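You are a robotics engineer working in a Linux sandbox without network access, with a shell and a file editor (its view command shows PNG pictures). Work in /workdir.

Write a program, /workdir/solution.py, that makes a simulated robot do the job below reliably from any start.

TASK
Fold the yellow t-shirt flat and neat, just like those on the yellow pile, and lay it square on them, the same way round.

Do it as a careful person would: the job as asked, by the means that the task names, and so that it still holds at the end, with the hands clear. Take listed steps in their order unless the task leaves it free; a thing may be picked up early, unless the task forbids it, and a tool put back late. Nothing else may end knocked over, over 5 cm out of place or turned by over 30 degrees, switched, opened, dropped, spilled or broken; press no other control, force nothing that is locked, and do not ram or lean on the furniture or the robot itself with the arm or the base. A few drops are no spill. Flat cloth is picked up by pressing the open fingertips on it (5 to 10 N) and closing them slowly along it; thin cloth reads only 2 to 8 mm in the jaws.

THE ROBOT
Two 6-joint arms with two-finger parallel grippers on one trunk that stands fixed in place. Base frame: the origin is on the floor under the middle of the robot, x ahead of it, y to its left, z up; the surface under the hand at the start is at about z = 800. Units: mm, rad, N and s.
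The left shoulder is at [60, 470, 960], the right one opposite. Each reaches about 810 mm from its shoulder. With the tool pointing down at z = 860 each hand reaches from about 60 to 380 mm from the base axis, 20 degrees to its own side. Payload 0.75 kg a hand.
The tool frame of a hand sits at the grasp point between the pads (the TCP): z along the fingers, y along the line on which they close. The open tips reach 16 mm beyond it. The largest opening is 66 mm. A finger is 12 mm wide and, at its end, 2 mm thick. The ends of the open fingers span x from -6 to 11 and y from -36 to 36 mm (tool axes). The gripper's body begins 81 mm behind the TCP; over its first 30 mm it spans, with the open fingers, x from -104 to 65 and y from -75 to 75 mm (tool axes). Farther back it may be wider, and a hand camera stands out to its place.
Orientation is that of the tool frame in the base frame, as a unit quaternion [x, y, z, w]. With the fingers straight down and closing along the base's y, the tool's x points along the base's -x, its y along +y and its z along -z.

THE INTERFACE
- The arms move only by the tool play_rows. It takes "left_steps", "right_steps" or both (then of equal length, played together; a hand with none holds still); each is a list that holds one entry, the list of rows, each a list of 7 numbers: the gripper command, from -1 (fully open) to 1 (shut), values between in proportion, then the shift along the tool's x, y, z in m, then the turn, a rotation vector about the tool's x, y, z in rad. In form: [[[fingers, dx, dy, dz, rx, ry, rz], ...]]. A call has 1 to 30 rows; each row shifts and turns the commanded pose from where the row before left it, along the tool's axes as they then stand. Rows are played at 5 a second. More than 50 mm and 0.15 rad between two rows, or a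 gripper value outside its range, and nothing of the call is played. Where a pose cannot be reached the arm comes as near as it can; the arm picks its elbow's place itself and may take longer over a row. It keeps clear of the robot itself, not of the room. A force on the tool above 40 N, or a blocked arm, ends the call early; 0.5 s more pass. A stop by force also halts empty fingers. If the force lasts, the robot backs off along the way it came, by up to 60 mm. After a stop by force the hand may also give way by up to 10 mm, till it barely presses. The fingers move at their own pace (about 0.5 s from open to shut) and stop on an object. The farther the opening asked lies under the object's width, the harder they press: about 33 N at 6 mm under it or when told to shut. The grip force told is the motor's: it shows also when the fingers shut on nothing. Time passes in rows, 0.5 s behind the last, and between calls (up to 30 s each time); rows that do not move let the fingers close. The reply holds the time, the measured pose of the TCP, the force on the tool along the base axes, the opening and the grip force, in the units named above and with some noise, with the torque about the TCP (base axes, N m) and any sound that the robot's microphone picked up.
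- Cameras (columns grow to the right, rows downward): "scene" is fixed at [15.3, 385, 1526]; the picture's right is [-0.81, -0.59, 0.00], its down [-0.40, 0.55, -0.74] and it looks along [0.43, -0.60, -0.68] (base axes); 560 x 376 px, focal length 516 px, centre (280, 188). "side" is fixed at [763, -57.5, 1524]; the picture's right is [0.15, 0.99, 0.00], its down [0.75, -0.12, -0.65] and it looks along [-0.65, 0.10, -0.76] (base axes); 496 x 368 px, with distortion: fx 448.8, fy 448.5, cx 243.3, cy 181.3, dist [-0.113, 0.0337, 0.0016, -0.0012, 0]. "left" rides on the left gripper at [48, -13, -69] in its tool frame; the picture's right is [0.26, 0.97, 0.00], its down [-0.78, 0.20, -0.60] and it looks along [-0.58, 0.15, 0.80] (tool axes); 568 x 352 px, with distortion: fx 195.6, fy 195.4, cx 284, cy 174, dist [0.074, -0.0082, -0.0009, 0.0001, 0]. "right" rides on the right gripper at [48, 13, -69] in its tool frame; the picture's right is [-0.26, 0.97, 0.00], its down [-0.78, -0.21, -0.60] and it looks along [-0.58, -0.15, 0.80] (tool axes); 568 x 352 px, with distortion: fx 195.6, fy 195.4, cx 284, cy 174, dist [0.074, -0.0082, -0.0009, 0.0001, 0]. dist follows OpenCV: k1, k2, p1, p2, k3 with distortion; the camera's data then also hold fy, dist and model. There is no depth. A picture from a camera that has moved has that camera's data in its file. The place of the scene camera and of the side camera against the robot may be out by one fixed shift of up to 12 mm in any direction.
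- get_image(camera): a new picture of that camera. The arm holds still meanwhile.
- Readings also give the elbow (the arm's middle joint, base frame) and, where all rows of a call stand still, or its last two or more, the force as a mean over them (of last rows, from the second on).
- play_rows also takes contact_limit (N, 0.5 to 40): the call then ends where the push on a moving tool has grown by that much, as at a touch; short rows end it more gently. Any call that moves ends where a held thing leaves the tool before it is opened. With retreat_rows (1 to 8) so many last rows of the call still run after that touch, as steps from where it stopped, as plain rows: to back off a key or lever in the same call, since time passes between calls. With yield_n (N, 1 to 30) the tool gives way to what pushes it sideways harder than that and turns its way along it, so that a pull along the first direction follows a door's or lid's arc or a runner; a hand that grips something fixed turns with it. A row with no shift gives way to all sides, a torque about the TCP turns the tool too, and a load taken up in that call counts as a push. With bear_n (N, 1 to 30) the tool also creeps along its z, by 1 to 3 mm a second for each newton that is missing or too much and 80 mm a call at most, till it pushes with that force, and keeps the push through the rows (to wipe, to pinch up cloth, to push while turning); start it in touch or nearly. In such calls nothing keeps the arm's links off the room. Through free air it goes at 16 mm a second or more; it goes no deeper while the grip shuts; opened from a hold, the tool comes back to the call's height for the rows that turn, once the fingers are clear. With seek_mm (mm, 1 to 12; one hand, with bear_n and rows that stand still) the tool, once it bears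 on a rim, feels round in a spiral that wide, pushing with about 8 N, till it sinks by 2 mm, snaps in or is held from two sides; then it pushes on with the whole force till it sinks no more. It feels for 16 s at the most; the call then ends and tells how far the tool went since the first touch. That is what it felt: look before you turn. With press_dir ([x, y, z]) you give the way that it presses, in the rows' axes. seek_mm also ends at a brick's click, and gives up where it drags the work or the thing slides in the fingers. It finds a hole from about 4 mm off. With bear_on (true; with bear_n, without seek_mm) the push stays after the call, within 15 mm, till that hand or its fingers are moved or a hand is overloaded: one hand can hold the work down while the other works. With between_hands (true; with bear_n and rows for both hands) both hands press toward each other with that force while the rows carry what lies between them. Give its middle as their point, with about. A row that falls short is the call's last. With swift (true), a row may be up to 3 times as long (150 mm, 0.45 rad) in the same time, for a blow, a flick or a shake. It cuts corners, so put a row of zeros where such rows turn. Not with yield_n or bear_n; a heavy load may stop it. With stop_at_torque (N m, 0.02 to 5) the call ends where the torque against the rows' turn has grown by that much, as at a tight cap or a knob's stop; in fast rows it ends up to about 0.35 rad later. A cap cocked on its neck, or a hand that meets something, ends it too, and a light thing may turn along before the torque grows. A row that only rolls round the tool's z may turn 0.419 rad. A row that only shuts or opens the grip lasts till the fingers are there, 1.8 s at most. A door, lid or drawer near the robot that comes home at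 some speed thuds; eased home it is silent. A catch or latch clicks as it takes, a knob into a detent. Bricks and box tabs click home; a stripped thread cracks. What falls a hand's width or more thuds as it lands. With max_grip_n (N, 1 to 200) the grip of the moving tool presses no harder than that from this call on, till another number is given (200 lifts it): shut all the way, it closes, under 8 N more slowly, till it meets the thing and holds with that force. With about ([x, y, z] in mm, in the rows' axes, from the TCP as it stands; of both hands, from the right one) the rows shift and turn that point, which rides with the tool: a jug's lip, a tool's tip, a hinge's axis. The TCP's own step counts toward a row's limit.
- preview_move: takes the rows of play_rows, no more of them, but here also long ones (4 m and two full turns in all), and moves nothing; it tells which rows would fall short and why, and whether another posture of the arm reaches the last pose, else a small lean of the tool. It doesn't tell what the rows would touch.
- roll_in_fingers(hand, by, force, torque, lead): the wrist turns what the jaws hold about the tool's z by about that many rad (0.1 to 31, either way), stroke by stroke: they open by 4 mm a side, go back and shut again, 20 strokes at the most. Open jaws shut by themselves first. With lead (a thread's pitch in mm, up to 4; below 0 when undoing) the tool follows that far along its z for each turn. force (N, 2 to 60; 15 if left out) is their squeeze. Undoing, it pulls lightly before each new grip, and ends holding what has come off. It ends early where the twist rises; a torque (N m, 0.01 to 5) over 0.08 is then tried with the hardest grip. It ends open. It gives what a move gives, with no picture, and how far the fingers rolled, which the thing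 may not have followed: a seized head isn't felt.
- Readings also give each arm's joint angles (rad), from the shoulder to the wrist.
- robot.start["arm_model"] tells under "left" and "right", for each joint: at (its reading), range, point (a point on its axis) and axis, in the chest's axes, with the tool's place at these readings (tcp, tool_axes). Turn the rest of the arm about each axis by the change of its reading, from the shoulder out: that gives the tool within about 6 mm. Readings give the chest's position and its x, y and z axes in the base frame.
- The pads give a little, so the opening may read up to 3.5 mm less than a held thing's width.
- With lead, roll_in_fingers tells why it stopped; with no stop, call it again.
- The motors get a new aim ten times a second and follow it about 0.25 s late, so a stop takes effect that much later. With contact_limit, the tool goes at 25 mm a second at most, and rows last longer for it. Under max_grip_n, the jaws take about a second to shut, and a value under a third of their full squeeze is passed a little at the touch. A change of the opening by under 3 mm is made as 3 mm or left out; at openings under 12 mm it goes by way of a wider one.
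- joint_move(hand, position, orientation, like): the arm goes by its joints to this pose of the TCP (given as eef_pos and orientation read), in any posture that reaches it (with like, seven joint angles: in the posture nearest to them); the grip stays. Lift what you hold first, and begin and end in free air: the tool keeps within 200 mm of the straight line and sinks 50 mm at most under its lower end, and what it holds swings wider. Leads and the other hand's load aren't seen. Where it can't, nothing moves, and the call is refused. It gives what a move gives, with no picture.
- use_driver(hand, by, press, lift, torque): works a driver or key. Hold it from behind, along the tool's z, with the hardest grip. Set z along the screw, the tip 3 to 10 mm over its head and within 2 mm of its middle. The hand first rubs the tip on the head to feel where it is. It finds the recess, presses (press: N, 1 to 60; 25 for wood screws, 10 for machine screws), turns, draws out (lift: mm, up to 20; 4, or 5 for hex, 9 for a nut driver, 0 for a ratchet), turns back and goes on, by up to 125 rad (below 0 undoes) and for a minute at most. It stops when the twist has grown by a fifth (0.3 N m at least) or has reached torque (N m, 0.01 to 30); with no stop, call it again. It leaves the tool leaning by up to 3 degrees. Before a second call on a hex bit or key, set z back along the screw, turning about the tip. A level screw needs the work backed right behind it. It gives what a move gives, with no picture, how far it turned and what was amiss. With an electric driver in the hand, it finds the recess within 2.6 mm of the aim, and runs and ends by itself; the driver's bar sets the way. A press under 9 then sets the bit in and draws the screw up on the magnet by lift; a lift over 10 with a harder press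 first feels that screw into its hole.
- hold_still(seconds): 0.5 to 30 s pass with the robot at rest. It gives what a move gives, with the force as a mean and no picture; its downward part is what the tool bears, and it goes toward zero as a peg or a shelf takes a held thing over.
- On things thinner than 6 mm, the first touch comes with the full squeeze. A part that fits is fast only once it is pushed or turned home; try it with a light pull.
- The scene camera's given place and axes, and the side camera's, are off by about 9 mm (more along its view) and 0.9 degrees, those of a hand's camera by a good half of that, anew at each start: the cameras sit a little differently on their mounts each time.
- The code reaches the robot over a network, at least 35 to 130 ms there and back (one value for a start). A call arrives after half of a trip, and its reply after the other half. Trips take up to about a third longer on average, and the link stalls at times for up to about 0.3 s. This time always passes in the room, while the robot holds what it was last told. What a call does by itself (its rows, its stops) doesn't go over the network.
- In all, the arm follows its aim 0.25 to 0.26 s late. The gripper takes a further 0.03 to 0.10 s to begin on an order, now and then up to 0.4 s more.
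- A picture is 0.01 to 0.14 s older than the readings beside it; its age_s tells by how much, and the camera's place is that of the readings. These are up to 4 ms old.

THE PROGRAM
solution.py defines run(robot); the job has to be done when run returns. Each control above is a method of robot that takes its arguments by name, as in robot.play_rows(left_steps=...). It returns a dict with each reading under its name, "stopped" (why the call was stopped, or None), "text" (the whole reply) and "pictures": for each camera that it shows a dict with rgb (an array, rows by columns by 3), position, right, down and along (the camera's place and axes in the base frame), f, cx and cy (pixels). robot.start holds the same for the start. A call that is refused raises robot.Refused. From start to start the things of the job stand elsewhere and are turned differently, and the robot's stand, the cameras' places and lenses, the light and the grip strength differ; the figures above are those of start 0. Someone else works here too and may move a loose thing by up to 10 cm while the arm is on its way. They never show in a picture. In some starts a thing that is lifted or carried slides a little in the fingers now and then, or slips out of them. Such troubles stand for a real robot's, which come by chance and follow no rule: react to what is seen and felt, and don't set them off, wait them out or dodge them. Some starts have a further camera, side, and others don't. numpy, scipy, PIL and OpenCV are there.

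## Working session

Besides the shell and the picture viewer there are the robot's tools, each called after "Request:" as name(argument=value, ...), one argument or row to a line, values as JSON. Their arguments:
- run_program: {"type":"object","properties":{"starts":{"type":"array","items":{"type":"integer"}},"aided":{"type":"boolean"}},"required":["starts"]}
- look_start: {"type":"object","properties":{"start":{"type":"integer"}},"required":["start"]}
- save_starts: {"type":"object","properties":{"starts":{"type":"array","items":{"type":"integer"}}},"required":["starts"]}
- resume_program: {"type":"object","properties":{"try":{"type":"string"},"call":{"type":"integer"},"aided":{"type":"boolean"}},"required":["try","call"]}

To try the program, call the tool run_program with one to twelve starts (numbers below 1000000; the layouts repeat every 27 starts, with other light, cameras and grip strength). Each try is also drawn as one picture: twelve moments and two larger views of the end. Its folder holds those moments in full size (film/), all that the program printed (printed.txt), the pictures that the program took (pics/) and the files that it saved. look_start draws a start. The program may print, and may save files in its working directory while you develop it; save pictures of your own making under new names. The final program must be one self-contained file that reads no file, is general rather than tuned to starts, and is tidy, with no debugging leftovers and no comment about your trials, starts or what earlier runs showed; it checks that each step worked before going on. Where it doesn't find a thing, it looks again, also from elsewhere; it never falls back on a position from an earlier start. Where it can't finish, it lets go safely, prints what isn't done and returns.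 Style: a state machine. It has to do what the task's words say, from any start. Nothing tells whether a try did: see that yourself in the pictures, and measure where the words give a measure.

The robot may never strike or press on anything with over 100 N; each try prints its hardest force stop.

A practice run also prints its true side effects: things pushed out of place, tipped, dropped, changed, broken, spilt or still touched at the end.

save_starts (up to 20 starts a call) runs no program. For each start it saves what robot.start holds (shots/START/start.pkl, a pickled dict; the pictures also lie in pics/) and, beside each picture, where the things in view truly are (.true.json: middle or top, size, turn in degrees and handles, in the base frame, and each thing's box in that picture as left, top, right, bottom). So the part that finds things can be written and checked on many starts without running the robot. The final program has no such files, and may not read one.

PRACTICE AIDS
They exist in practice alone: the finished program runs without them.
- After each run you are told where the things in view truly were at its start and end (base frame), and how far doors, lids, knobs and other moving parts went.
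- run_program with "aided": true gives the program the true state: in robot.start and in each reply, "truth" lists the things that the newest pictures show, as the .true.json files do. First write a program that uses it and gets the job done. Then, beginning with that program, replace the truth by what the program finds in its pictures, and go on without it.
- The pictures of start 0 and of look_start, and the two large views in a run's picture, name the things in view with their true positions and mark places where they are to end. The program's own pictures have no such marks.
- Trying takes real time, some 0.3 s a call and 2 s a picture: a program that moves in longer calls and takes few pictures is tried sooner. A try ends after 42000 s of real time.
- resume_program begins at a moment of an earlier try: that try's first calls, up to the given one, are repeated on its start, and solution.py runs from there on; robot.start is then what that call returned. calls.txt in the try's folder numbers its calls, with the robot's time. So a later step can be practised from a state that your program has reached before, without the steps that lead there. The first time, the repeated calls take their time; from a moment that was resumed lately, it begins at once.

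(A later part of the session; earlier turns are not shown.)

```bash
cd /workdir; sed -n 290,322p src/e_job.py; cat src/d_arms.py
```

```text
    def far_fold(self):
        """The far fold as a side: its end at the hem and its direction; its misfit tells how crooked it is."""
        side, along = self.side, np.arange(30.0, 410.0, 10.0)
        depth = self.shirt.profile(-side.out, side.origin, along * (left_of(-side.out) @ side.along))
        slope, level = np.polyfit(along, depth, 1)
        way = unit(side.along - slope * side.out)
        return Side(side.place((0.0, -level)), way, left_of(way), np.abs(depth - level - slope * along).max())

    def neck_inset(self, fold):
        """How far the neck is from the far fold, and how far the outline there is from a collar's."""
        neck, misfit = find_neck(self.shirt, fold.along, fold.place((380.0, -FOLDED_WIDTH / 2)))
        return -fold.local(neck)[1], misfit

    def lies_smooth(self):
        """Whether the outline is that of a flat shirt whose far side is folded in as far as it should be."""
        fold = self.far_fold()
        inset, collar = self.neck_inset(fold)
        depths = -fold.local(self.side.place([(0.0, 0.0), ARMPIT]))[:, 1]
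        hem = self.shirt.profile(-fold.along, fold.place((60.0, 0.0)), np.arange(15.0, depths[0] - 12, 5.0))
        slant = np.ptp(hem) if len(hem) else np.inf
        corner = np.linalg.norm(self.shirt.outline - self.side.origin, axis=1).min()
        LOG('   smooth', np.round([self.side.misfit, skew_of(fold.along), fold.misfit, inset, collar, *depths, slant, corner, self.shirt.box(fold.along).length], 1))
        return (abs(skew_of(fold.along)) < 25 and fold.misfit < 16 and collar < 5 and abs(inset - FOLDED_WIDTH / 2 - 3) < 22
                and np.abs(depths - BODY_WIDTH + FLAP).max() < 36 and slant < 22 and corner < 22)

    def fold_near(self):
        """Draws the shirt nearer and square to the bench, and folds the near side in, a little farther at the hem."""
        arms, fold = self.arms, self.far_fold()
        widths = {'left': FOLDED_WIDTH - 9, 'right': np.clip(2 * self.neck_inset(fold)[0], FOLDED_WIDTH + 3, FOLDED_WIDTH + 11)}
        spots = {hand: fold.local(spot) for hand, spot in pinch(arms, self.side_grasps(self.side)).items()}
        far = max(self.edge + 235, 540.0)
        hem = farthest_left(far - 186) - 106


# ---------------------------------------------------------------- moving

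OPEN, SHUT = 66.0, 0.0
FINGERTIP = 16.0
FAST, STEADY, SLOW = 480.0, 240.0, 130.0
HAND_BALLS = np.array([(0, 50, -96, 33), (0, -50, -96, 33), (-85, 0, -110, 32), (48, 0, -69, 25),
                       (0, 0, -150, 40), (0, 0, -200, 45), (0, 0, -30, 30)], float)
CLEARANCE = 36.0


class Trouble(Exception):
    """A step did not work."""


class Pose(NamedTuple):
    """Where the fingertips truly are, how the tool is turned and leans, and the opening."""
    x: float
    y: float
    z: float
    yaw: float = 0.0
    lean_x: float = 0.0
    lean_y: float = 0.0
    grip: float = OPEN

    @classmethod
    def of(cls, tcp, axes, grip):
        lean = unit(axes[:2, 2]) * np.degrees(np.arccos(np.clip(-axes[2, 2], -1, 1)))
        upright = turn([-lean[1], lean[0], 0.0]) @ axes
        return cls(*(tcp + FINGERTIP * axes[:, 2]), heading(-upright[:, 0]), *lean, grip)

    @property
    def place(self):
        return np.array([self.x, self.y])

    @property
    def lean(self):
        return np.array([self.lean_x, self.lean_y])

    @property
    def frame(self):
        axes = tool_axes(self.yaw, np.linalg.norm(self.lean), heading(self.lean))
        return np.array(self[:3]) - FINGERTIP * axes[:, 2], axes

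    def at(self, place, z, **changes):
        return self._replace(x=place[0], y=place[1], z=z, **changes)

    def moved(self, shift=(0.0, 0.0), rise=0.0, **changes):
        return self.at(self.place + shift, self.z + rise, **changes)

    def leaning(self, lean):
        return self._replace(lean_x=lean[0], lean_y=lean[1])


def outward(hand, place):
    return unit(np.asarray(place)[:2] - SHOULDER[hand][:2])


def reaches(hand, pose):
    return joint_margin(hand, *pose.frame) > 0.08


def comfortable(hand, place, yaw):
    """The nearest yaw that the wrist allows at a place."""
    waist = heading(outward(hand, place))
    return waist + np.clip(wrap(yaw - waist), -140, 140)


def within_reach(hand, pose):
    """The pose, leaning away from the shoulder as far as it has to; at the arm's full length it may fall a little short."""
    way = outward(hand, pose.place)
    for short in np.arange(0.0, 25.0, 4.0):
        for extra in np.arange(0.0, 112.0, 2.0):
            trial = pose.moved(-way * short).leaning(pose.lean + way * extra)
            if reaches(hand, trial):
                return trial
    raise Trouble(f'the {hand} hand cannot reach {np.round(pose[:3])}')


def bulk(hand, pose):
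    """Balls (x, y, z, radius) that fill a hand and its forearm."""
    place, axes = pose.frame
    elbow, wrist = joint_lines(hand, place, axes)[1][2:4]
    middles = np.vstack([place + HAND_BALLS[:, :3] @ axes.T, np.linspace(wrist, elbow, 6)[1:5]])
    return np.column_stack([middles, np.append(HAND_BALLS[:, 3], [32.0] * 4)])


def gap_between(first, second):
    first, second = first[..., :, None, :], second[..., None, :, :]
    return (np.linalg.norm((first - second)[..., :3], axis=-1) - (first + second)[..., 3]).min((-1, -2))


def feasible(poses, moving):
    """The poses, with the moving hands leaning so that they reach them and keep clear of each other."""
    poses = {hand: within_reach(hand, poses[hand]) if hand in moving else poses[hand] for hand in HANDS}
    balls = {hand: bulk(hand, poses[hand]) for hand in HANDS}
    gap = gap_between(*balls.values())
    while gap < CLEARANCE:
        best = (gap + 0.5,)
        for hand in moving:
            inward = heading(poses[OTHER[hand]].place - poses[hand].place)
            for angle in (-50, 0, 50):
                pose = poses[hand].leaning(poses[hand].lean + 4 * direction(inward + angle))
                trial = bulk(hand, pose)
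                if reaches(hand, pose) and (trial[:4, 2] - trial[:4, 3]).min() > TABLE + 5:
                    best = max(best, (gap_between(trial, balls[OTHER[hand]]), hand, pose, trial), key=lambda option: option[0])
        if len(best) == 1:
            break
        gap, hand, poses[hand], balls[hand] = best
    return poses


def between(start, end, share):
    moving = [hand for hand in HANDS if start[hand] != end[hand]]
    return feasible({**start, **{hand: Pose(*(np.array(start[hand]) * (1 - share) + np.array(end[hand]) * share))
                                 for hand in moving}}, moving)


def placed(hand, x, y, z, yaw=0.0, lean=0.0, grip=OPEN):
    return Pose(x, y, z, yaw, *(outward(hand, (x, y)) * lean), grip)


def mirrored(x, y, z, yaw=0.0, lean=0.0, grip=OPEN):
    """Poses for both hands; y and yaw are the left one's."""
    return {hand: placed(hand, x, SIDE[hand] * y, z, SIDE[hand] * yaw, lean, grip) for hand in HANDS}


class Arms:
    """Queues straight moves between poses and plays them as rows."""

    def __init__(self, robot):
        self.robot, self.reading = robot, dict(robot.start)
        self.calibration = Calibration()
        self.queue = []
        self.sense = {hand: np.zeros(6) for hand in HANDS}
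        self.start_from_reading({hand: self.opening(hand) for hand in HANDS})

    def measured(self, hand):
        return (np.array(self.reading[hand + '_eef_pos'], float),
                Rotation.from_quat(self.reading[hand + '_orientation']).as_matrix())

    def actual(self, hand):
        return Pose.of(*self.calibration.true_pose(hand, *self.measured(hand)), self.opening(hand))

    def opening(self, hand):
        return float(self.reading[hand + '_opening'])

    def force(self, hand):
        return np.array(self.reading[hand + '_wrist_force'], float)

    def start_from_reading(self, grips):
        self.aim = {hand: self.measured(hand) for hand in HANDS}
        self.joints = dict.fromkeys(HANDS)
        self.goal = {}
        for hand in HANDS:
            pose = self.actual(hand)
            waist = heading(outward(hand, pose.place))
            self.goal[hand] = pose._replace(yaw=waist + wrap(pose.yaw - waist), grip=grips[hand])
        self.reached = self.goal

    def forget_queue(self):
        self.queue, self.goal = [], self.reached

    def to(self, poses, speed=STEADY, rows=1):
        start = self.goal
        end = feasible({**start, **poses}, poses)
        for hand in poses:
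            change = np.subtract(end[hand], start[hand])
            length = max(np.linalg.norm(change[:3]), 5.8 * np.linalg.norm(change[3:6]))
            rows = max(rows, int(np.ceil(5 * length / speed - 1e-6)))
        self.queue += [between(start, end, share) for share in np.arange(1, rows + 1) / rows]
        self.goal = end
        return self

    def shift(self, hands, shift=(0.0, 0.0), rise=0.0, speed=STEADY, rows=1, **changes):
        return self.to({hand: self.goal[hand].moved(shift, rise, **changes) for hand in hands}, speed, rows)

    def wait(self, rows=1):
        return self.to({}, rows=rows)

    def play(self, pressing=False):
        """Plays the queue; after a stop without a push on the hands it goes on at half the speed."""
        queue, self.queue = self.queue, []
        stops = 0
        while queue:
            rows, queue = queue[:28], queue[28:]
            stop = self.play_rows(rows, pressing)
            if not stop:
                continue
            stops += 1
            self.aim = {hand: self.measured(hand) for hand in HANDS}
            if stops > 2 or max(np.linalg.norm(self.force(hand)) for hand in HANDS) > 26 or 'force' in stop:
                self.start_from_reading({hand: SHUT if self.opening(hand) < 20 else self.opening(hand) for hand in HANDS})
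                raise Trouble(stop)
            here = {hand: np.array(self.actual(hand)) for hand in HANDS}
            gaps = [sum(np.linalg.norm((row[hand] - here[hand])[[0, 1, 2, 6]]) for hand in HANDS) for row in rows]
            rest = rows[int(np.argmin(gaps)):]
            queue = [rest[0]] + [row for pair in zip(rest, rest[1:]) for row in (between(*pair, 0.5), pair[1])] + queue

    def command(self, hand, pose, pressing):
        """What to tell the motors: each joint leads by its friction, and the shoulder by its sag too."""
        frame = self.calibration.motor_pose(hand, *pose.frame)
        joints = joint_angles(hand, *frame)
        if pressing:
            self.sense[hand][1:3] = np.minimum(self.sense[hand][1:3] + 1, 1)
        elif joints is not None and self.joints[hand] is not None:
            self.sense[hand] = np.clip(self.sense[hand] + np.degrees(joints - self.joints[hand]) / 0.3, -1, 1)
        self.joints[hand] = joints
        lines = joint_lines(hand, *frame)
        load = np.linalg.norm((lines[1][3] - lines[1][0])[:2]) / (UPPER_ARM + FOREARM)
        lead = self.sense[hand] * (0.1, 1.35 * load, 0.35, 0.0, 0.2, 0.0) - (0.0, 2.0 * load - 0.7, 0.0, 0.0, 0.3, 0.0)
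        place, rotation = displaced(lines, lead, frame[0])
        return place, rotation @ frame[1]

    def play_rows(self, queue, pressing):
        steps, aim = {hand: [] for hand in HANDS}, dict(self.aim)
        for row in queue:
            for hand in HANDS:
                place, axes = aim[hand]
                new_place, new_axes = self.command(hand, row[hand], pressing)
                shift = axes.T @ (new_place - place) / 1000
                rotation = Rotation.from_matrix(axes.T @ new_axes).as_rotvec()
                shift *= min(1.0, 0.148 / (np.linalg.norm(shift) + 1e-9))
                rotation *= min(1.0, 0.44 / (np.linalg.norm(rotation) + 1e-9))
                steps[hand].append([float(np.clip(1 - 2 * row[hand].grip / OPEN, -1, 1)), *shift.tolist(), *rotation.tolist()])
                aim[hand] = place + axes @ shift * 1000, axes @ Rotation.from_rotvec(rotation).as_matrix()
        rows = np.array(steps['left'] + steps['right'])
        swift = np.linalg.norm(rows[:, 1:4], axis=1).max() > 0.0497 or np.linalg.norm(rows[:, 4:], axis=1).max() > 0.149
        try:
            reply = self.robot.play_rows(left_steps=[steps['left']], right_steps=[steps['right']], swift=bool(swift))
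        except self.robot.Refused as refusal:
            raise Trouble(f'a move was refused: {refusal}')
        self.reading.update(reply)
        self.aim, self.reached = aim, queue[-1]
        if reply['stopped']:
            return reply['stopped']
        if max(np.linalg.norm(self.measured(hand)[0] - aim[hand][0]) for hand in HANDS) > 55:
            return 'a move fell short'
        for hand in HANDS:
            self.trim(hand)
        return None

    def trim(self, hand):
        """Takes up an offset of the command that shows while the hand is free in the air."""
        (place, axes), wanted = self.measured(hand), self.calibration.motor_pose(hand, *self.reached[hand].frame)
        shift, rotation = place - wanted[0], axes @ wanted[1].T
        free = self.reached[hand].z > TABLE + 100 and np.linalg.norm(self.force(hand)) < 13
        if free and (np.linalg.norm(shift) > 22 or Rotation.from_matrix(rotation).magnitude() > 0.15):
            self.aim[hand] = self.aim[hand][0] + shift, rotation @ self.aim[hand][1]

    def view(self, hand):
        reply = self.robot.get_image(camera=hand)
        self.reading.update(reply)
        return self.calibration.correct(View(hand, reply['pictures'][hand], *self.measured(hand)))

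    def views(self, poses):
        self.to(poses, FAST).wait().play()
        return [self.view(hand) for hand in poses]


# ---------------------------------------------------------------- handling cloth

PRESS = 8.0
HELD = 1.5


class Grasp(NamedTuple):
    """Where one fingertip comes down on the cloth, and in which direction and how far off the other one does.

    A thick rim curls up as the inner fingertip presses; with a tilt (open, shut), the outer one gets under it.
    """
    spot: np.ndarray
    way: np.ndarray
    yaw_near: float = 0.0
    span: float = 50.0
    askew: tuple = (-40, 40)
    tilt: tuple = (0.0, 0.0)
    meet: float = 15.0
    floor: float = TABLE


def straddling(pose, way):
    """The pose shifted so that the inner fingertip is at its place and the outer one at its height."""
    edge, jaw, _ = pose.frame[1].T
    corner = edge * (2.5 - 8.5 * np.clip(edge[2] / 0.15, -1, 1))
    half = jaw * np.sign(jaw[:2] @ way) * pose.grip / 2
    return pose.moved(half[:2] - corner[:2], -corner[2] - half[2])


def pinch_options(hand, grasp):
    """Open and shut poses on the bench, each with a cost that grows as it leans or is askew to the rim."""
    options = []
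    for askew in range(grasp.askew[0], grasp.askew[1] + 1, 10):
        way = direction(heading(grasp.way) + askew)
        across = left_of(way) * (1.0 if left_of(way) @ outward(hand, grasp.spot) > 0 else -1.0)
        yaw = grasp.yaw_near + wrap(heading(way) - 90 - grasp.yaw_near, 180)
        twist = yaw - heading(outward(hand, grasp.spot))
        yaw -= 180 * np.sign(twist) * (abs(twist) > 150)
        for lean in range(0, 43, 6):
            wide = straddling(Pose(*grasp.spot, grasp.floor, yaw, *(across * lean - way * grasp.tilt[0]), grasp.span), way)
            shut = straddling(Pose(*(grasp.spot + way * grasp.meet), grasp.floor, yaw,
                                   *(across * lean - way * grasp.tilt[1]), SHUT), way)
            if all(reaches(hand, pose) for pose in (wide.moved(rise=-PRESS), wide.moved(rise=25.0), shut)):
                options.append((lean + 1.2 * abs(askew), wide, shut))
    return options


def pinch_poses(arms, grasps):
    """The cheapest open and shut poses in which the hands keep clear of each other."""
    options = [pinch_options(hand, grasps[hand]) if hand in grasps else [(0, arms.goal[hand], None)] for hand in HANDS]
    if not all(options):
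        raise Trouble('the cloth is out of reach')
    left, right = (np.array([bulk(hand, wide) for _, wide, _ in own]) for hand, own in zip(HANDS, options))
    cost = np.add.outer(*([option[0] for option in own] for own in options))
    cost = cost + 10 * np.maximum(CLEARANCE + 4 - gap_between(left[:, None], right[None]), 0)
    best = np.unravel_index(np.argmin(cost), cost.shape)
    return {hand: own[index][1:] for hand, own, index in zip(HANDS, options, best) if hand in grasps}


def pinch(arms, grasps, hover=45.0):
    """Presses the open fingertips down across the rims and closes them slowly, sweeping inward.

    A hand that stays empty tries again a little deeper. Returns the spots that the hands hold.
    """
    spots = {}
    for attempt in range(3):
        plans = pinch_poses(arms, grasps)
        if attempt:
            arms.shift(grasps, rise=40.0, grip=30.0)
        else:
            arms.to({hand: wide.moved(rise=hover + 40) for hand, (wide, _) in plans.items()}, FAST)
        arms.to({hand: wide.moved(rise=hover) for hand, (wide, _) in plans.items()}).play()
        wide, shut = ({hand: plan[i].moved(-outward(hand, plan[i].place) * 0.4 * PRESS, -PRESS) for hand, plan in plans.items()}
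                      for i in (0, 1))
        arms.to(wide, SLOW).wait().to(shut, rows=5 + 3 * any(grasp.tilt[1] for grasp in grasps.values())).wait().play(pressing=True)
        spots.update({hand: grasp.spot for hand, grasp in grasps.items()})
        grasps = {hand: grasp._replace(spot=grasp.spot - grasp.way * 7, span=min(grasp.span + 10, OPEN))
                  for hand, grasp in grasps.items() if arms.opening(hand) < HELD}
        if not grasps:
            return spots
    raise Trouble('the fingers catch no cloth')


def check_hold(arms, hands):
    for hand in hands:
        if arms.opening(hand) < HELD:
            raise Trouble(f'the {hand} hand holds no cloth')


def let_go(arms, away, opening=45.0):
    """Opens the hands and draws them up and off the cloth, each in its direction."""
    arms.shift(away, rise=1.0, grip=opening).wait()
    arms.to({hand: arms.goal[hand].moved(way * 25, 35) for hand, way in away.items()}, SLOW + 60)
    arms.shift(away, rise=60.0, speed=FAST, grip=OPEN)
    return arms


def release_flap(arms, way, opening=30.0):
    """Opens a little and draws the hands up and along the flap, so that its end falls flat."""
    arms.shift(HANDS, way * 0.4 * opening, grip=opening).wait()
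    arms.shift(HANDS, way * 18, 28.0, SLOW)
    arms.shift(HANDS, rise=60.0, speed=FAST)
    return arms


def folded_over(pose, way):
    """The yaw that a hand needs once the rim that it holds is folded over along a direction."""
    return pose.yaw - 2 * wrap(pose.yaw + 90 - heading(way), 180)
```

```bash
cd /workdir; cat src/a_geom.py src/c_sight.py
```

```text
"""Fold the yellow t-shirt and lay it on the yellow pile.

Lengths are in mm, angles in degrees unless a name says otherwise; all places are in the base frame.
"""
from typing import NamedTuple

import cv2
import numpy as np
from scipy.spatial import cKDTree
from scipy.spatial.transform import Rotation

TABLE = 800.0
HANDS = ('left', 'right')
OTHER = {'left': 'right', 'right': 'left'}
SIDE = {'left': 1.0, 'right': -1.0}
SHOULDER = {'left': np.array([60.0, 470.0, 960.0]), 'right': np.array([60.0, -470.0, 960.0])}
UPPER_ARM, FOREARM, HAND, CRANK = 305.9, 300.0, 200.0, 0.196
JOINT_LOW = np.array([-3.0, -1.81, 0.35, -3.0, -1.8, -3.0])
JOINT_HIGH = np.array([3.0, 1.2, 3.05, 3.0, 2.17, 3.0])
UP = np.array([0.0, 0.0, 1.0])
AHEAD, LEFT = np.array([1.0, 0.0]), np.array([0.0, 1.0])


# ---------------------------------------------------------------- geometry

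def unit(v):
    return np.asarray(v, float) / max(np.linalg.norm(v), 1e-9)


def heading(v):
    return float(np.degrees(np.arctan2(v[1], v[0])))


def direction(angle):
    return np.array([np.cos(np.radians(angle)), np.sin(np.radians(angle))])


def left_of(v):
    return np.array([-v[1], v[0]])


def wrap(angle, period=360.0):
    return (angle + period / 2) % period - period / 2


def turn(vector):
    return Rotation.from_rotvec(np.radians(vector)).as_matrix()


def tool_axes(yaw, lean=0.0, toward=0.0):
    """Fingers down and closing along y, turned by yaw, then leaning their tips toward a heading."""
    x, y = direction(toward)
    return turn([y * lean, -x * lean, 0.0]) @ turn(UP * yaw) @ np.diag([-1.0, 1.0, -1.0])


def joint_angles(hand, place, axes):
    """Waist, shoulder, elbow, roll, pitch and turn (rad) for a tool pose; None if it is too far."""
    wrist = place - HAND * axes[:, 2] - SHOULDER[hand]
    waist, out = np.arctan2(wrist[1], wrist[0]), np.hypot(wrist[0], wrist[1])
    cosine = (wrist @ wrist - UPPER_ARM ** 2 - FOREARM ** 2) / (2 * UPPER_ARM * FOREARM)
    if abs(cosine) > 1:
        return None
    elbow = np.arccos(cosine)
    shoulder = np.arctan2(out, wrist[2]) - np.arctan2(FOREARM * np.sin(elbow), UPPER_ARM + FOREARM * cosine)
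    m = Rotation.from_euler('ZY', [waist, shoulder + elbow]).as_matrix().T @ axes
    roll, pitch, spin = np.arctan2(m[1, 2], m[0, 2]), np.arccos(np.clip(m[2, 2], -1, 1)), np.arctan2(m[2, 1], -m[2, 0])
    if abs(roll) > np.pi / 2 + 0.6:
        roll, pitch, spin = roll - np.sign(roll) * np.pi, -pitch, spin - np.sign(spin) * np.pi
    return np.array([waist, shoulder - CRANK, elbow + CRANK, roll, pitch, spin])


def joint_margin(hand, place, axes):
    q = joint_angles(hand, place, axes)
    return -1.0 if q is None else float(np.minimum(q - JOINT_LOW, JOINT_HIGH - q).min())


def joint_lines(hand, place, axes):
    """The direction of each joint's axis and a point on it."""
    q = joint_angles(hand, place, axes)
    if q is None:
        return np.zeros((6, 3)), np.zeros((6, 3))
    out = np.array([np.cos(q[0]), np.sin(q[0]), 0.0])
    across, base = np.cross(UP, out), SHOULDER[hand]
    elbow = base + UPPER_ARM * (out * np.sin(q[1] + CRANK) + UP * np.cos(q[1] + CRANK))
    fore = out * np.sin(q[1] + q[2]) + UP * np.cos(q[1] + q[2])
    wrist = elbow + FOREARM * fore
    pitch = Rotation.from_rotvec(fore * q[3]).apply(across)
    return np.array([UP, across, across, fore, pitch, axes[:, 2]]), np.array([base, base, elbow, wrist, wrist, wrist])


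def displaced(lines, offsets, place):
    """Where joint offsets (degrees) carry a point of the hand, and how they turn the hand."""
    rotation = np.eye(3)
    for step, point in zip(turn(lines[0] * offsets[:, None])[::-1], lines[1][::-1]):
        place, rotation = point + step @ (place - point), step @ rotation
    return place, rotation


class Grid:
    """A raster on a level plane: rows run from far to near, columns from left to right."""

    def __init__(self, near, far, right, left, step):
        self.origin, self.step = np.array([far, left], float), step
        self.shape = (int((far - near) / step), int((left - right) / step))
        self.places = self.place(np.stack(np.indices(self.shape)[::-1], -1))

    def place(self, pixel):
        return self.origin - np.asarray(pixel, float)[..., ::-1] * self.step

    def pixel(self, place):
        return ((self.origin - np.asarray(place, float)[..., :2]) / self.step)[..., ::-1]

    def read(self, image, place):
        u, v = np.moveaxis(np.rint(self.pixel(place)).astype(int), -1, 0)
        return image[np.clip(v, 0, self.shape[0] - 1), np.clip(u, 0, self.shape[1] - 1)]

    def fill(self, polygon):
        image = np.zeros(self.shape, np.uint8)
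        return cv2.fillPoly(image, [np.rint(self.pixel(polygon) * 8).astype(np.int32)], 1, shift=3) > 0


def disc(radius):
    return cv2.getStructuringElement(cv2.MORPH_ELLIPSE, (2 * int(radius) + 1,) * 2)


def morph(mask, operation, radius):
    return cv2.morphologyEx(mask.astype(np.uint8), operation, disc(radius)) > 0


# ---------------------------------------------------------------- seeing cloth

class Sight:
    """What some views show together on a level plane: yellow cloth, the ink of its print and bare ground."""

    def __init__(self, views, grid, height=TABLE + 4):
        self.grid = grid
        total, share, inked = np.zeros((3, *grid.shape), np.float32)
        self.bare = np.zeros(grid.shape, bool)
        for view in views:
            yellow, ink, weight = self.classify(view, grid, height)
            total += weight
            share += weight * yellow
            inked += weight * ink
            self.bare |= (yellow < 0.15) & (weight > 0.1 * weight.max())
        self.seen = total > 0
        self.yellow = self.seen & (share > 0.5 * total) & ~self.bare
        self.ink = inked / (total + 1e-12)

    @staticmethod
    def classify(view, grid, height):
        """How yellow (0 to 1) each cell looks, how much darker than a fold's warm shade, and how sharply the view sees it."""
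        tone = np.log(cv2.GaussianBlur(view.rgb, (0, 0), 0.6) + 8)
        redness, warmth = tone[..., 0] - tone[..., 1], tone[..., 1] - tone[..., 2]
        light = cv2.GaussianBlur(view.rgb.max(-1), (0, 0), 1.0)
        dark = light < 0.45 * np.percentile(light, 85)
        fingers = morph(morph(dark, cv2.MORPH_OPEN, 3), cv2.MORPH_DILATE, 4)
        flat, seen = view.flatten(np.dstack([warmth - 1.5 * redness, tone @ (-1.0, 0.4, 0.27), fingers]), grid, height)
        seen &= flat[..., 2] < 0.01
        drop = view.position[2] - height
        distance = np.hypot(np.linalg.norm(grid.places - view.position[:2], axis=-1), drop)
        seen &= distance < 2.3 * drop
        if seen.sum() < 500:
            return np.zeros((3, *grid.shape), np.float32)
        index = flat[..., 0]
        wood = np.percentile(index[seen], 20)
        wood = np.median(index[seen & (index < wood + 0.12)])
        coloured = seen & (index > wood + 0.18)
        if coloured.sum() < 200:
            return np.zeros(grid.shape), np.zeros(grid.shape), seen * (drop / distance ** 2) ** 2
        cloth = np.percentile(index[coloured], 30)
        yellow = np.clip((index - wood) / (cloth - wood), 0, 1)
        return yellow, flat[..., 1] - np.median(flat[..., 1][coloured]), seen * (drop / distance ** 2) ** 2

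    def patches(self, least=4000.0, outside=None):
        """The patches of cloth larger than an area, the largest first; a rectangle may be left out."""
        mask = self.yellow if outside is None else self.yellow & (outside.beyond(self.grid.places) > 0)
        mask = morph(morph(mask, cv2.MORPH_CLOSE, 2), cv2.MORPH_OPEN, 2)
        outlines, _ = cv2.findContours(mask.astype(np.uint8), cv2.RETR_EXTERNAL, cv2.CHAIN_APPROX_NONE)
        found = [Patch(self, self.grid.place(o[:, 0])) for o in outlines if cv2.contourArea(o) * self.grid.step ** 2 > least]
        return sorted(found, key=lambda patch: -patch.area)


class Box(NamedTuple):
    centre: np.ndarray
    along: np.ndarray
    length: float
    width: float

    def point(self, along=0.0, across=0.0):
        return self.centre + self.along * along + left_of(self.along) * across

    def local(self, places):
        return (places - self.centre) @ np.array([self.along, left_of(self.along)]).T

    def beyond(self, places):
        """How far places lie outside the rectangle."""
        return (np.abs(self.local(places)) - (self.length / 2, self.width / 2)).max(-1)


class Patch:
    """The outline of a piece of cloth."""

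    def __init__(self, sight, outline):
        self.sight, self.grid, self.outline = sight, sight.grid, outline
        self.mask = self.grid.fill(outline)
        self.points = self.grid.places[self.mask]
        self.area = len(self.points) * self.grid.step ** 2
        self.centre = self.points.mean(0)
        rim = morph(self.mask, cv2.MORPH_DILATE, 2) & ~self.mask
        self.hidden = max(float((~sight.seen[part]).mean()) for part in (rim, self.mask))

    def tip(self, way, near=None, within=np.inf):
        """The point of the outline that lies farthest along a direction."""
        ring = resampled(self.outline, 2.0)
        if near is not None:
            gap = np.linalg.norm(ring - near, axis=1)
            ring = ring[gap <= max(within, gap.min())]
        reach = ring @ way
        close = (reach > reach.max() - 3) & (np.linalg.norm(ring - ring[np.argmax(reach)], axis=1) < 20)
        return ring[close].mean(0)

    def profile(self, way, place, offsets):
        """How far the cloth reaches from a place along a direction, on lines so far to the left of it."""
        ahead, aside = np.array([way, left_of(way)]) @ (self.outline - place).T
        return np.array([ahead[np.abs(aside - offset) < 2.5].max(initial=0.0) for offset in offsets])

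    def end(self, way, place):
        """Where the cloth ends along a direction, on the line through a place."""
        return place + way * self.profile(way, place, (-4.0, 0.0, 4.0)).max()

    def print_near(self, place, within):
        """The darkest spot of ink near a place, and how much it stands out from the cloth round it."""
        inner = (morph(self.mask, cv2.MORPH_ERODE, 4) & self.sight.seen).astype(np.float32)
        ink = np.clip(self.sight.ink, -0.1, 0.2) * inner
        spot, wide = (cv2.GaussianBlur(ink, (0, 0), s / self.grid.step) / (cv2.GaussianBlur(inner, (0, 0), s / self.grid.step) + 0.1)
                      for s in (11.0, 40.0))
        near = np.linalg.norm(self.grid.places - place, axis=-1) < within
        _, strength, _, pixel = cv2.minMaxLoc((spot - wide) * near)
        return self.grid.place(pixel), strength

    def around(self, place, radius):
        return self.points[np.linalg.norm(self.points - place, axis=1) < radius]

    def box(self, way):
        """The smallest rectangle round the patch, its first axis being the one nearest to a direction."""
        angle = cv2.minAreaRect(self.outline.astype(np.float32))[2]
        along = direction(heading(way) + wrap(angle - heading(way), 90))
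        axes = np.array([along, left_of(along)])
        low, high = (self.outline @ axes.T).min(0), (self.outline @ axes.T).max(0)
        return Box((low + high) / 2 @ axes, along, *(high - low))

    def flaps(self):
        """(end, outward direction, score) of the parts that stick out; those between two notches come first."""
        ring = resampled(self.outline, 3.0)
        hull = cv2.convexHull(ring.astype(np.float32))
        depth = np.array([cv2.pointPolygonTest(hull, point, True) for point in ring.tolist()])
        around = np.arange(1, 34)
        found = []
        for i in np.flatnonzero(depth < 2.0):
            before, after = (i - around) % len(ring), (i + around) % len(ring)
            notches = np.array([before[np.argmax(depth[before] + around * 0.05)], after[np.argmax(depth[after] + around * 0.05)]])
            root, chord = ring[notches].mean(0), np.diff(ring[notches], axis=0)[0]
            way = unit([chord[1], -chord[0]])
            way *= np.sign(way @ (ring[i] - root) + 1e-9)
            part = ring[np.concatenate([before, after])]
            middle = part[np.argmin(np.abs((part - root) @ unit(chord)) + 1e3 * ((part - root) @ way < 0))]
            length = (middle - root) @ way
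            found.append((middle, way, 3 * depth[notches].min() + 40 * length / (np.linalg.norm(chord) + 20)))
        flaps = []
        for flap in sorted(found, key=lambda flap: -flap[2]):
            if all(np.linalg.norm(flap[0] - other[0]) > 60 for other in flaps):
                flaps.append(flap)
        return flaps


def resampled(outline, step):
    """A closed outline, smoothed a little, with evenly spaced points."""
    ring = sum(np.roll(outline, shift, 0) for shift in range(-2, 3)) / 5
    ring = np.vstack([ring, ring[:1]])
    run = np.concatenate([[0.0], np.cumsum(np.linalg.norm(np.diff(ring, axis=0), axis=1))])
    return np.column_stack([np.interp(np.arange(0, run[-1], step), run, column) for column in ring.T])


# One side of a flat t-shirt: along the seam from the hem, and outward from the seam.
BODY_WIDTH, BODY_LENGTH = 348.0, 482.0
PRINT = np.array([315.0, -BODY_WIDTH / 2])
ARMPIT, CUFF_LOW, CUFF_TOP, SHOULDER_END = np.array([(288.0, 0.0), (287.0, 36.0), (374.0, 86.0), (432.0, 0.0)])
SIDE_LINE = np.vstack([np.linspace((60.0, 0.0), ARMPIT, 14), np.linspace(ARMPIT, CUFF_LOW, 5),
                       np.linspace(CUFF_LOW, CUFF_TOP, 9), np.linspace(CUFF_TOP, SHOULDER_END, 9)])
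HEM_LINE = np.vstack([np.linspace((180.0, 0.0), (0.0, 0.0), 10), np.linspace((0.0, 0.0), (0.0, -BODY_WIDTH), 17),
                      np.linspace((0.0, -BODY_WIDTH), (180.0, -BODY_WIDTH), 10)])
# The collar's end of the outline: from the middle of the neck sideways, and outward.
COLLAR_LINE = np.array([(0.0, 0.0), (37.0, 6.0), (56.0, 17.0), (74.0, 2.0), (90.0, -4.0)])


class Side(NamedTuple):
    """A side seam with its sleeve, as found in an outline."""
    origin: np.ndarray
    along: np.ndarray
    out: np.ndarray
    misfit: float

    def place(self, local):
        return self.origin + np.asarray(local) @ np.array([self.along, self.out])

    def local(self, place):
        return (place - self.origin) @ np.array([self.along, self.out]).T

    def opposite(self):
        return self._replace(origin=self.place((0.0, -BODY_WIDTH)), out=-self.out)


def find_sides(patch, line, anchor):
    """Where a line of the shirt's pattern lies on the outline, the best fit first.

    The anchor is a distance from the hem at which the line has 180 mm of straight seam behind it.
    """
    ring = resampled(patch.outline, 3.0)
    tree = cKDTree(ring)
    turning = np.sign(cv2.contourArea(ring.astype(np.float32), True))
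    guesses = []
    for i in range(0, len(ring), 2):
        for way in (1, -1):
            along = unit(ring[i] - ring[(i - 60 * way) % len(ring)])
            side = Side(ring[i] - along * anchor, along, -left_of(along) * way * turning, 0.0)
            guesses.append(side._replace(misfit=np.minimum(tree.query(side.place(line))[0], 30).mean()))
    fitted = []
    for side in sorted(guesses, key=lambda side: side.misfit)[:16]:
        for _ in range(12):
            points = side.place(line)
            gap, nearest = tree.query(points)
            weight = 1 / (1 + (gap / 8) ** 2)
            mine, theirs = (np.average(p, 0, weight) for p in (points, ring[nearest]))
            m = ((points - mine) * weight[:, None]).T @ (ring[nearest] - theirs)
            spin = turn(UP * heading([m[0, 0] + m[1, 1], m[0, 1] - m[1, 0]]))[:2, :2]
            side = Side(theirs + spin @ (side.origin - mine), spin @ side.along, spin @ side.out, np.sqrt((gap ** 2).mean()))
        fitted.append(side)
    sides = []
    for side in sorted(fitted, key=lambda side: side.misfit):
        if all(np.linalg.norm(side.place(CUFF_TOP) - other.place(CUFF_TOP)) > 60 for other in sides):
            sides.append(side)
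    return sides


def find_neck(patch, way, place):
    """The middle of the collar where the cloth ends beyond a place, and how far the outline is from a collar's."""
    sideways = np.arange(-84.0, 85.0, 3.0)
    collar = np.interp(np.abs(sideways), *COLLAR_LINE.T)
    fits = []
    for shift in np.arange(-45.0, 46.0, 3.0):
        rest = patch.profile(way, place, sideways + shift) - collar
        slope, level = np.polyfit(sideways, rest, 1)
        fits.append((np.std(rest - np.clip(slope, -0.15, 0.15) * sideways), shift, level))
    misfit, shift, level = min(fits)
    return place + way * level + left_of(way) * shift, misfit


# ---------------------------------------------------------------- seeing the bench and the pile's board

BOARD_LENGTH, BOARD_WIDTH, BOARD_TOP = 310.0, 270.0, TABLE + 9


def find_board(views, grid):
    """The rectangle that has the board's grey-blue inside its rim and wood outside, and the share of the rim that shows so."""
    total, votes = np.zeros((2, *grid.shape), np.float32)
    for view in views:
        yellow, _, weight = Sight.classify(view, grid, BOARD_TOP)
        weight = weight * (yellow < 0.3)
        tone = np.log(cv2.GaussianBlur(view.rgb, (0, 0), 0.8) + 8)
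        blue = view.flatten(tone[..., 2] - tone[..., 0], grid, BOARD_TOP)[0]
        if (weight > 0).sum() > 500:
            total += weight
            votes += weight * np.clip((blue - np.median(blue[weight > 0])) / 0.2 - 1, -1, 1)
    votes /= total + 1e-12
    stencil = Grid(-220, 222, -220, 222, grid.step)
    middle = stencil.places.mean((0, 1))
    best = (-np.inf,)
    for angle in np.arange(-45.0, 45.0, 1.5):
        along = direction(angle)
        depth = np.minimum(BOARD_LENGTH / 2 - np.abs((stencil.places - middle) @ along),
                           BOARD_WIDTH / 2 - np.abs((stencil.places - middle) @ left_of(along)))
        rim = (np.clip(depth / 2, -1, 1) * (np.abs(depth) < 12)).astype(np.float32)
        _, score, _, pixel = cv2.minMaxLoc(cv2.filter2D(votes, -1, rim / np.abs(rim).sum(), borderType=cv2.BORDER_CONSTANT))
        best = max(best, (score, angle, pixel))
    return Box(grid.place(best[2]), direction(best[1]), BOARD_LENGTH, BOARD_WIDTH), best[0]


def find_edge(views):
    """The x of the bench's near edge: coming from the middle, the first place where the wood ends."""
    grid = Grid(150, 640, -260, 260, 2.0)
    wood = []
    for view in views:
        light, seen = view.flatten(view.rgb.sum(-1), grid)
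        yellow, _, weight = Sight.classify(view, grid, TABLE)
        usable = seen & (yellow < 0.3)
        middle = usable & (weight > 0) & (grid.places[..., 0] > 420)
        if middle.sum() > 500:
            wood.append(np.where(usable, light / np.median(light[middle]), np.nan))
    level = np.ma.median(np.ma.masked_invalid(np.hstack(wood)), axis=1).filled(0)
    drop = np.maximum(level[:-4] - level[4:], 0) / (level[:-4] + 0.1) * (level[:-4] > 0.7)
    row = int(np.argmax(drop > 0.6 * drop.max()))
    row += int(np.argmax(drop[row:row + 6])) + 2
    return float(grid.places[row, 0, 0])
```

```bash
cd /workdir; cat dev/hooks.py dev/r7.py; cat tools/seq.py tools/pk.py; cat src/b_view.py | sed -n 1,60p
```

```text
# ================================================================ DEV ONLY
import pickle, time, os, traceback
np.set_printoptions(precision=1, suppress=True, linewidth=220)
DEV = dict(state='', n=0, t0=time.time(), calls=0)
def LOG(*a):
    with open('log.txt', 'a') as f: print(*a, file=f)
_play, _view = Arms.play_rows, Arms.view
def play_rows(self, queue, pressing):
    t = self.reading['time_s']; DEV['calls'] += 1; err = None
    stop = None
    try: stop = _play(self, queue, pressing)
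    except Trouble as e: err = e
    o = f"  #{DEV['calls']} rows={len(queue)} t={self.reading['time_s']} dt={self.reading['time_s']-t:.1f} wall={time.time()-DEV['t0']:.0f}"
    for h in HANDS:
        if queue[0][h] != queue[-1][h] or queue[-1][h].grip < 1:
            a = self.actual(h); g = queue[-1][h]
            o += f"\n      {h[0]} {np.array(g[:6]).round().astype(int).tolist()} err={np.subtract(a[:3], g[:3])} F={self.force(h)} open={a.grip}"
    extra = [l for l in self.reading['text'].split('\n') if not l.startswith(('time_s', 'left', 'right', 'chest', 'stops so far'))]
    LOG(o, extra or '', err or '', stop or '')
    if err: raise err
    if DEV.get('peek') and any(queue[-1][h].grip < 1 and queue[0][h] != queue[-1][h] for h in HANDS) and max(queue[-1][h].z for h in HANDS if queue[-1][h].grip < 1) > 800:
        peek(self, 'side' if 'side' in self.robot.start['pictures'] or DEV.get('side') else 'scene')
        for c in DEV.get('also', {}).get(DEV['state'], []): peek(self, c)
    return stop
def view(self, hand):
    v = _view(self, hand); DEV['n'] += 1; DEV['calls'] += 1
    pickle.dump({'pic': v.picture, 'cam': hand, 'rep': {k: x for k, x in self.reading.items() if k != 'pictures'}}, open(f"v{DEV['n']:03d}_{DEV['state']}_{hand}.pkl", 'wb'))
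    for t in self.reading.get('truth', []):
        if 'board' in t['name']: DEV['board'] = t
        if 'folded' in t['name']: DEV['top' if t['centre'][2] > 830 else 'low'] = t
    return v
Arms.play_rows, Arms.view = play_rows, view
def peek(arms, cam):
    r = arms.robot.get_image(camera=cam); p = r['pictures'][cam]; DEV['calls'] += 1
    arms.reading.update({k: v for k, v in r.items() if k != 'truth'})
    cv2.imwrite(f"k{DEV['calls']:03d}_{DEV['state']}_{cam}.png", p['rgb'][..., ::-1])
def save(job, state):
    d = {k: ('NT', type(v).__name__, tuple(v)) if hasattr(v, '_fields') else v for k, v in vars(job).items() if k != 'arms' and isinstance(v, (int, float, str, tuple, list, dict, np.ndarray))}
    if job.shirt is not None: d['shirt'] = ('PATCH', job.shirt.outline)
    d['has_side'] = 'side' in job.arms.robot.start['pictures'] or DEV.get('side', False)
    pickle.dump(dict(job=d, errors=job.arms.calibration.errors, aim=job.arms.aim, goal={h: tuple(p) for h, p in job.arms.goal.items()}, sense=job.arms.sense, state=state, calls=DEV['calls'], n=DEV['n'],
                     key=[job.arms.reading[k] for k in ('time_s', 'left_eef_pos', 'right_eef_pos')]), open(f"s{DEV['calls']:03d}_{state}.pk", 'wb'))
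    pickle.dump(job.arms.calibration.errors, open('cal.pk', 'wb'))
def restore(job):
    import glob
    r = job.arms.reading; best = None
    if r['time_s'] < 1: return None
    for f in sorted(glob.glob('/workdir/runs/*/s[0-9]*.pk')):
        D = pickle.load(open(f, 'rb')); k = D['key']
        e = abs(k[0]-r['time_s'])*.3+np.abs(np.subtract(k[1], r['left_eef_pos'])).sum()+np.abs(np.subtract(k[2], r['right_eef_pos'])).sum()
        if best is None or e < best[0]: best = e, f, D
    e, f, D = best; LOG('restored', f, e); print('restored', f, round(e, 1))
    for k, v in D['job'].items():
        if isinstance(v, tuple) and isinstance(v[0], str) and v[0] == 'NT': v = globals()[v[1]](*v[2])
        elif isinstance(v, tuple) and isinstance(v[0], str) and v[0] == 'PATCH':
            S = Sight([], Grid(150, 950, -850, 460, 2.0)); S.seen[:] = True; v = Patch(S, v[1])
        setattr(job, k, v)
    DEV['side'] = D['job'].get('has_side')
    job.arms.calibration.errors = D['errors']; job.arms.aim = D['aim']; job.arms.goal = {h: Pose(*p) for h, p in D['goal'].items()}
    job.arms.sense = D.get('sense', job.arms.sense)
    DEV['calls'], DEV['n'] = D['calls'], D['n']
    return D['state']
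def note(job, state):
    DEV['state'] = state; save(job, state); LOG('==', state, 'call', DEV['calls'], 't', job.arms.reading['time_s'])
    for t in job.arms.reading.get('truth', []):
        if t['name'] == 'yellow t-shirt': LOG('   truth', np.array(t['own_corners'], int).tolist(), 'neck', t['neck'], 'top', t['top_z'], 'corners', np.array(t['corners'], int).tolist())
    if 'board' in DEV: LOG('   board truth', DEV['board']['centre'], DEV['board']['yaw'] + 90, 'top', DEV.get('top', {}).get('centre'), DEV.get('top', {}).get('yaw'), 'seen', job.board and (job.board.centre, round(heading(job.board.along))))
def LOOK(arms):
    for h in HANDS: arms.view(h)
_step = Job.step
def step(self, state):
    note(self, state)
    new = _step(self, state)
    if new in ('recover', 'give_up'): LOG('TROUBLE in', state)
    print(round(self.arms.reading['time_s']), state, end=' | ')
    return new
Job.step = step
def run(robot):
    job = Job(robot)
    state = restore(job) or 'calibrate'
    DEV['peek'] = True
    while state != 'done':
        if job.arms.reading['time_s'] > 250 and state in ('assess', 'pick_up', 'recover', 'lay_flat') or state == 'clear_pile' or (job.troubles > 3):
            print('dev stop'); break
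        state = job.step(state)
    note(job, state)
"""seq.py RUN starts|all states [res] [box]: ortho photos of each group of views made in these states"""
exec(open('/workdir/tools/st.py').read().split("if __name__")[0])
def groups(d,states):
    out=[]; last=None
    for f in sorted(glob.glob(d+'/v*.pkl')):
        st=os.path.basename(f)[5:].rsplit('_',1)[0]; t=pickle.load(open(f,'rb'))['rep']['time_s']
        if last is None or st!=last[0] or t-last[1]>5: out.append((st,[]))
        out[-1][1].append(f); last=st,t
    return [g for g in out if g[0] in states]
if __name__=='__main__':
    res=float(sys.argv[4]) if len(sys.argv)>4 else 2.; box=eval(sys.argv[5]) if len(sys.argv)>5 else (240,760,-380,320); G=Grid(*box,res); ims=[]; lab=[]
    for d in runs(sys.argv[1]):
        if sys.argv[2]!='all' and d.split('start')[1].split('_')[0] not in sys.argv[2].split(','): continue
        C=calib(d)
        for st,F in groups(d,sys.argv[3].split(',')):
            V=[C.correct(load(f)) for f in F]; im=photo(V,G); ticks(im,G)
            for p in Sight(V,G).patches()[:1]: draw(im,G,p.outline)
            marks(im,G,F[-1]); ims.append(im); lab.append(d.split('/')[-1].replace('start','')+' '+st)
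    sheet(ims,int(1800/G.shape[1]),'/workdir/view/a.png',lab)
"""pk.py RUN starts: pack and final stack close up"""
exec(open('/workdir/tools/st.py').read().split("if __name__")[0])
ims=[];lab=[]
for st,box,h in (('check_pack',(290,590,-60,270),815),('inspect',(250,560,-360,-30),865)):
  for d in runs(sys.argv[1]):
    if sys.argv[2]!='all' and d.split('start')[1].split('_')[0] not in sys.argv[2].split(','): continue
    F=last_views(d,st)
    if not F: continue
    C=calib(d); V=[C.correct(load(f)) for f in F]; G=Grid(*box,0.8)
    im=photo(V,G,h); ticks(im,G); marks(im,G,F[-1]); ims.append(im); lab.append(d.split('/')[-1].replace('start',''))
sheet(ims,4,'/workdir/view/a.png',lab)


# ---------------------------------------------------------------- cameras

class View:
    """A picture from a hand's camera, with the pose that the motors told for it."""

    def __init__(self, hand, picture, place, axes):
        self.hand, self.picture, self.tool = hand, picture, axes
        self.lines = joint_lines(hand, place, axes)
        self.told = np.array(picture['position'], float), np.column_stack([picture[k] for k in ('right', 'down', 'along')])
        self.position, self.axes = self.told
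        self.rgb = np.asarray(picture['rgb'], np.float32)

    def pose(self, errors):
        """The camera's pose under six joint offsets and the turn and shift of its mount."""
        position, rotation = displaced(self.lines, errors[:6], self.told[0] + self.tool @ errors[9:])
        return position, rotation @ turn(self.tool @ errors[6:9]) @ self.told[1]

    def project(self, points):
        x, y, z = np.moveaxis((points - self.position) @ self.axes, -1, 0)
        x, y = x / np.maximum(z, 1e-3), y / np.maximum(z, 1e-3)
        seen = (z > 1) & (x * x + y * y < 3.2)
        r2 = np.minimum(x * x + y * y, 4.0)
        k1, k2, p1, p2, k3 = self.picture.get('dist', np.zeros(5))
        k = 1 + r2 * (k1 + r2 * (k2 + r2 * k3))
        x, y = x * k + 2 * p1 * x * y + p2 * (r2 + 2 * x * x), y * k + p1 * (r2 + 2 * y * y) + 2 * p2 * x * y
        u = self.picture['cx'] + self.picture['f'] * x
        v = self.picture['cy'] + self.picture.get('fy', self.picture['f']) * y
        return u, v, seen & (u >= 1) & (u <= self.rgb.shape[1] - 2) & (v >= 1) & (v <= self.rgb.shape[0] - 2)

    def flatten(self, image, grid, height=TABLE):
        """The image as it falls on a level plane, and where it does."""
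        u, v, seen = self.project(np.dstack([grid.places, np.full(grid.shape, height)]))
        u, v = (np.where(seen, w, -9).astype(np.float32) for w in (u, v))
        return cv2.remap(image.astype(np.float32), u, v, cv2.INTER_LINEAR), seen

    def rays(self, places, height=TABLE):
        return (np.column_stack([places, np.full(len(places), height)]) - self.position) @ self.axes


def landing(position, axes, rays, height=TABLE):
    rays = rays @ axes.T
    return position[:2] + rays[:, :2] * (height - position[2]) / rays[:, 2:]


class Calibration:
    """The offsets of each arm's joints and camera, found by making pictures of the bench agree."""

    SPREAD = np.array([1.0, 0.5, 0.5, 2.2, 1.8, 2.5, 0.35, 0.35, 0.35, 3.0, 3.0, 3.0])
    GRID = Grid(250, 830, -800, 480, 2.5)
    PATCH = 13

    def __init__(self):
        self.errors = {hand: np.zeros(12) for hand in HANDS}

    def correct(self, view):
        view.position, view.axes = view.pose(self.errors[view.hand])
        return view
```

```bash
cd /workdir; export OMP_NUM_THREADS=1; ls runs | tail -20; python3 tools/pk.py 022 all; cat tools/st.py
```

```text
017_start9
018_start9
019_start9
020_start9
021_start27
021_start28
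021_start32
021_start39
021_start40
021_start45
021_start48
021_start51
022_start50
022_start54
022_start55
022_start57
022_start63
022_start66
022_start72
022_start75
"""st.py RUN state[,state] [res]: ortho photo of the last survey views made in these states"""
exec(open('/workdir/tools/dv.py').read())
def last_views(d,state,n=None):
    F=sorted(glob.glob(f'{d}/v*_{state}_*.pkl')); out=[]
    for f in F[::-1]:
        if out and abs(pickle.load(open(f,'rb'))['rep']['time_s']-pickle.load(open(out[-1],'rb'))['rep']['time_s'])>5: break
        out.append(f)
    return out[::-1]
def marks(im,G,f):
    for t in pickle.load(open(f,'rb'))['rep'].get('truth',[]):
        if t['name']=='yellow t-shirt':
            for p,n in zip(t['own_corners']+[t['neck']],['Hb','Ha','A','B','N']): dot(im,G,p,n)
if __name__=='__main__':
    res=float(sys.argv[3]) if len(sys.argv)>3 else 2.; G=Grid(220,820,-400,380,res); ims=[]; lab=[]
    for state in sys.argv[2].split(','):
        for d in runs(sys.argv[1]):
            F=last_views(d,state)
            if not F: continue
            C=calib(d); V=[C.correct(load(f)) for f in F]; im=photo(V,G); ticks(im,G)
            for p in Sight(V,G).patches()[:1]: draw(im,G,p.outline)
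            marks(im,G,F[-1]); ims.append(im); lab.append(d.split('/')[-1].replace('start','')+' '+state)
    sheet(ims,int(1600/G.shape[1]),'/workdir/view/a.png',lab)
```

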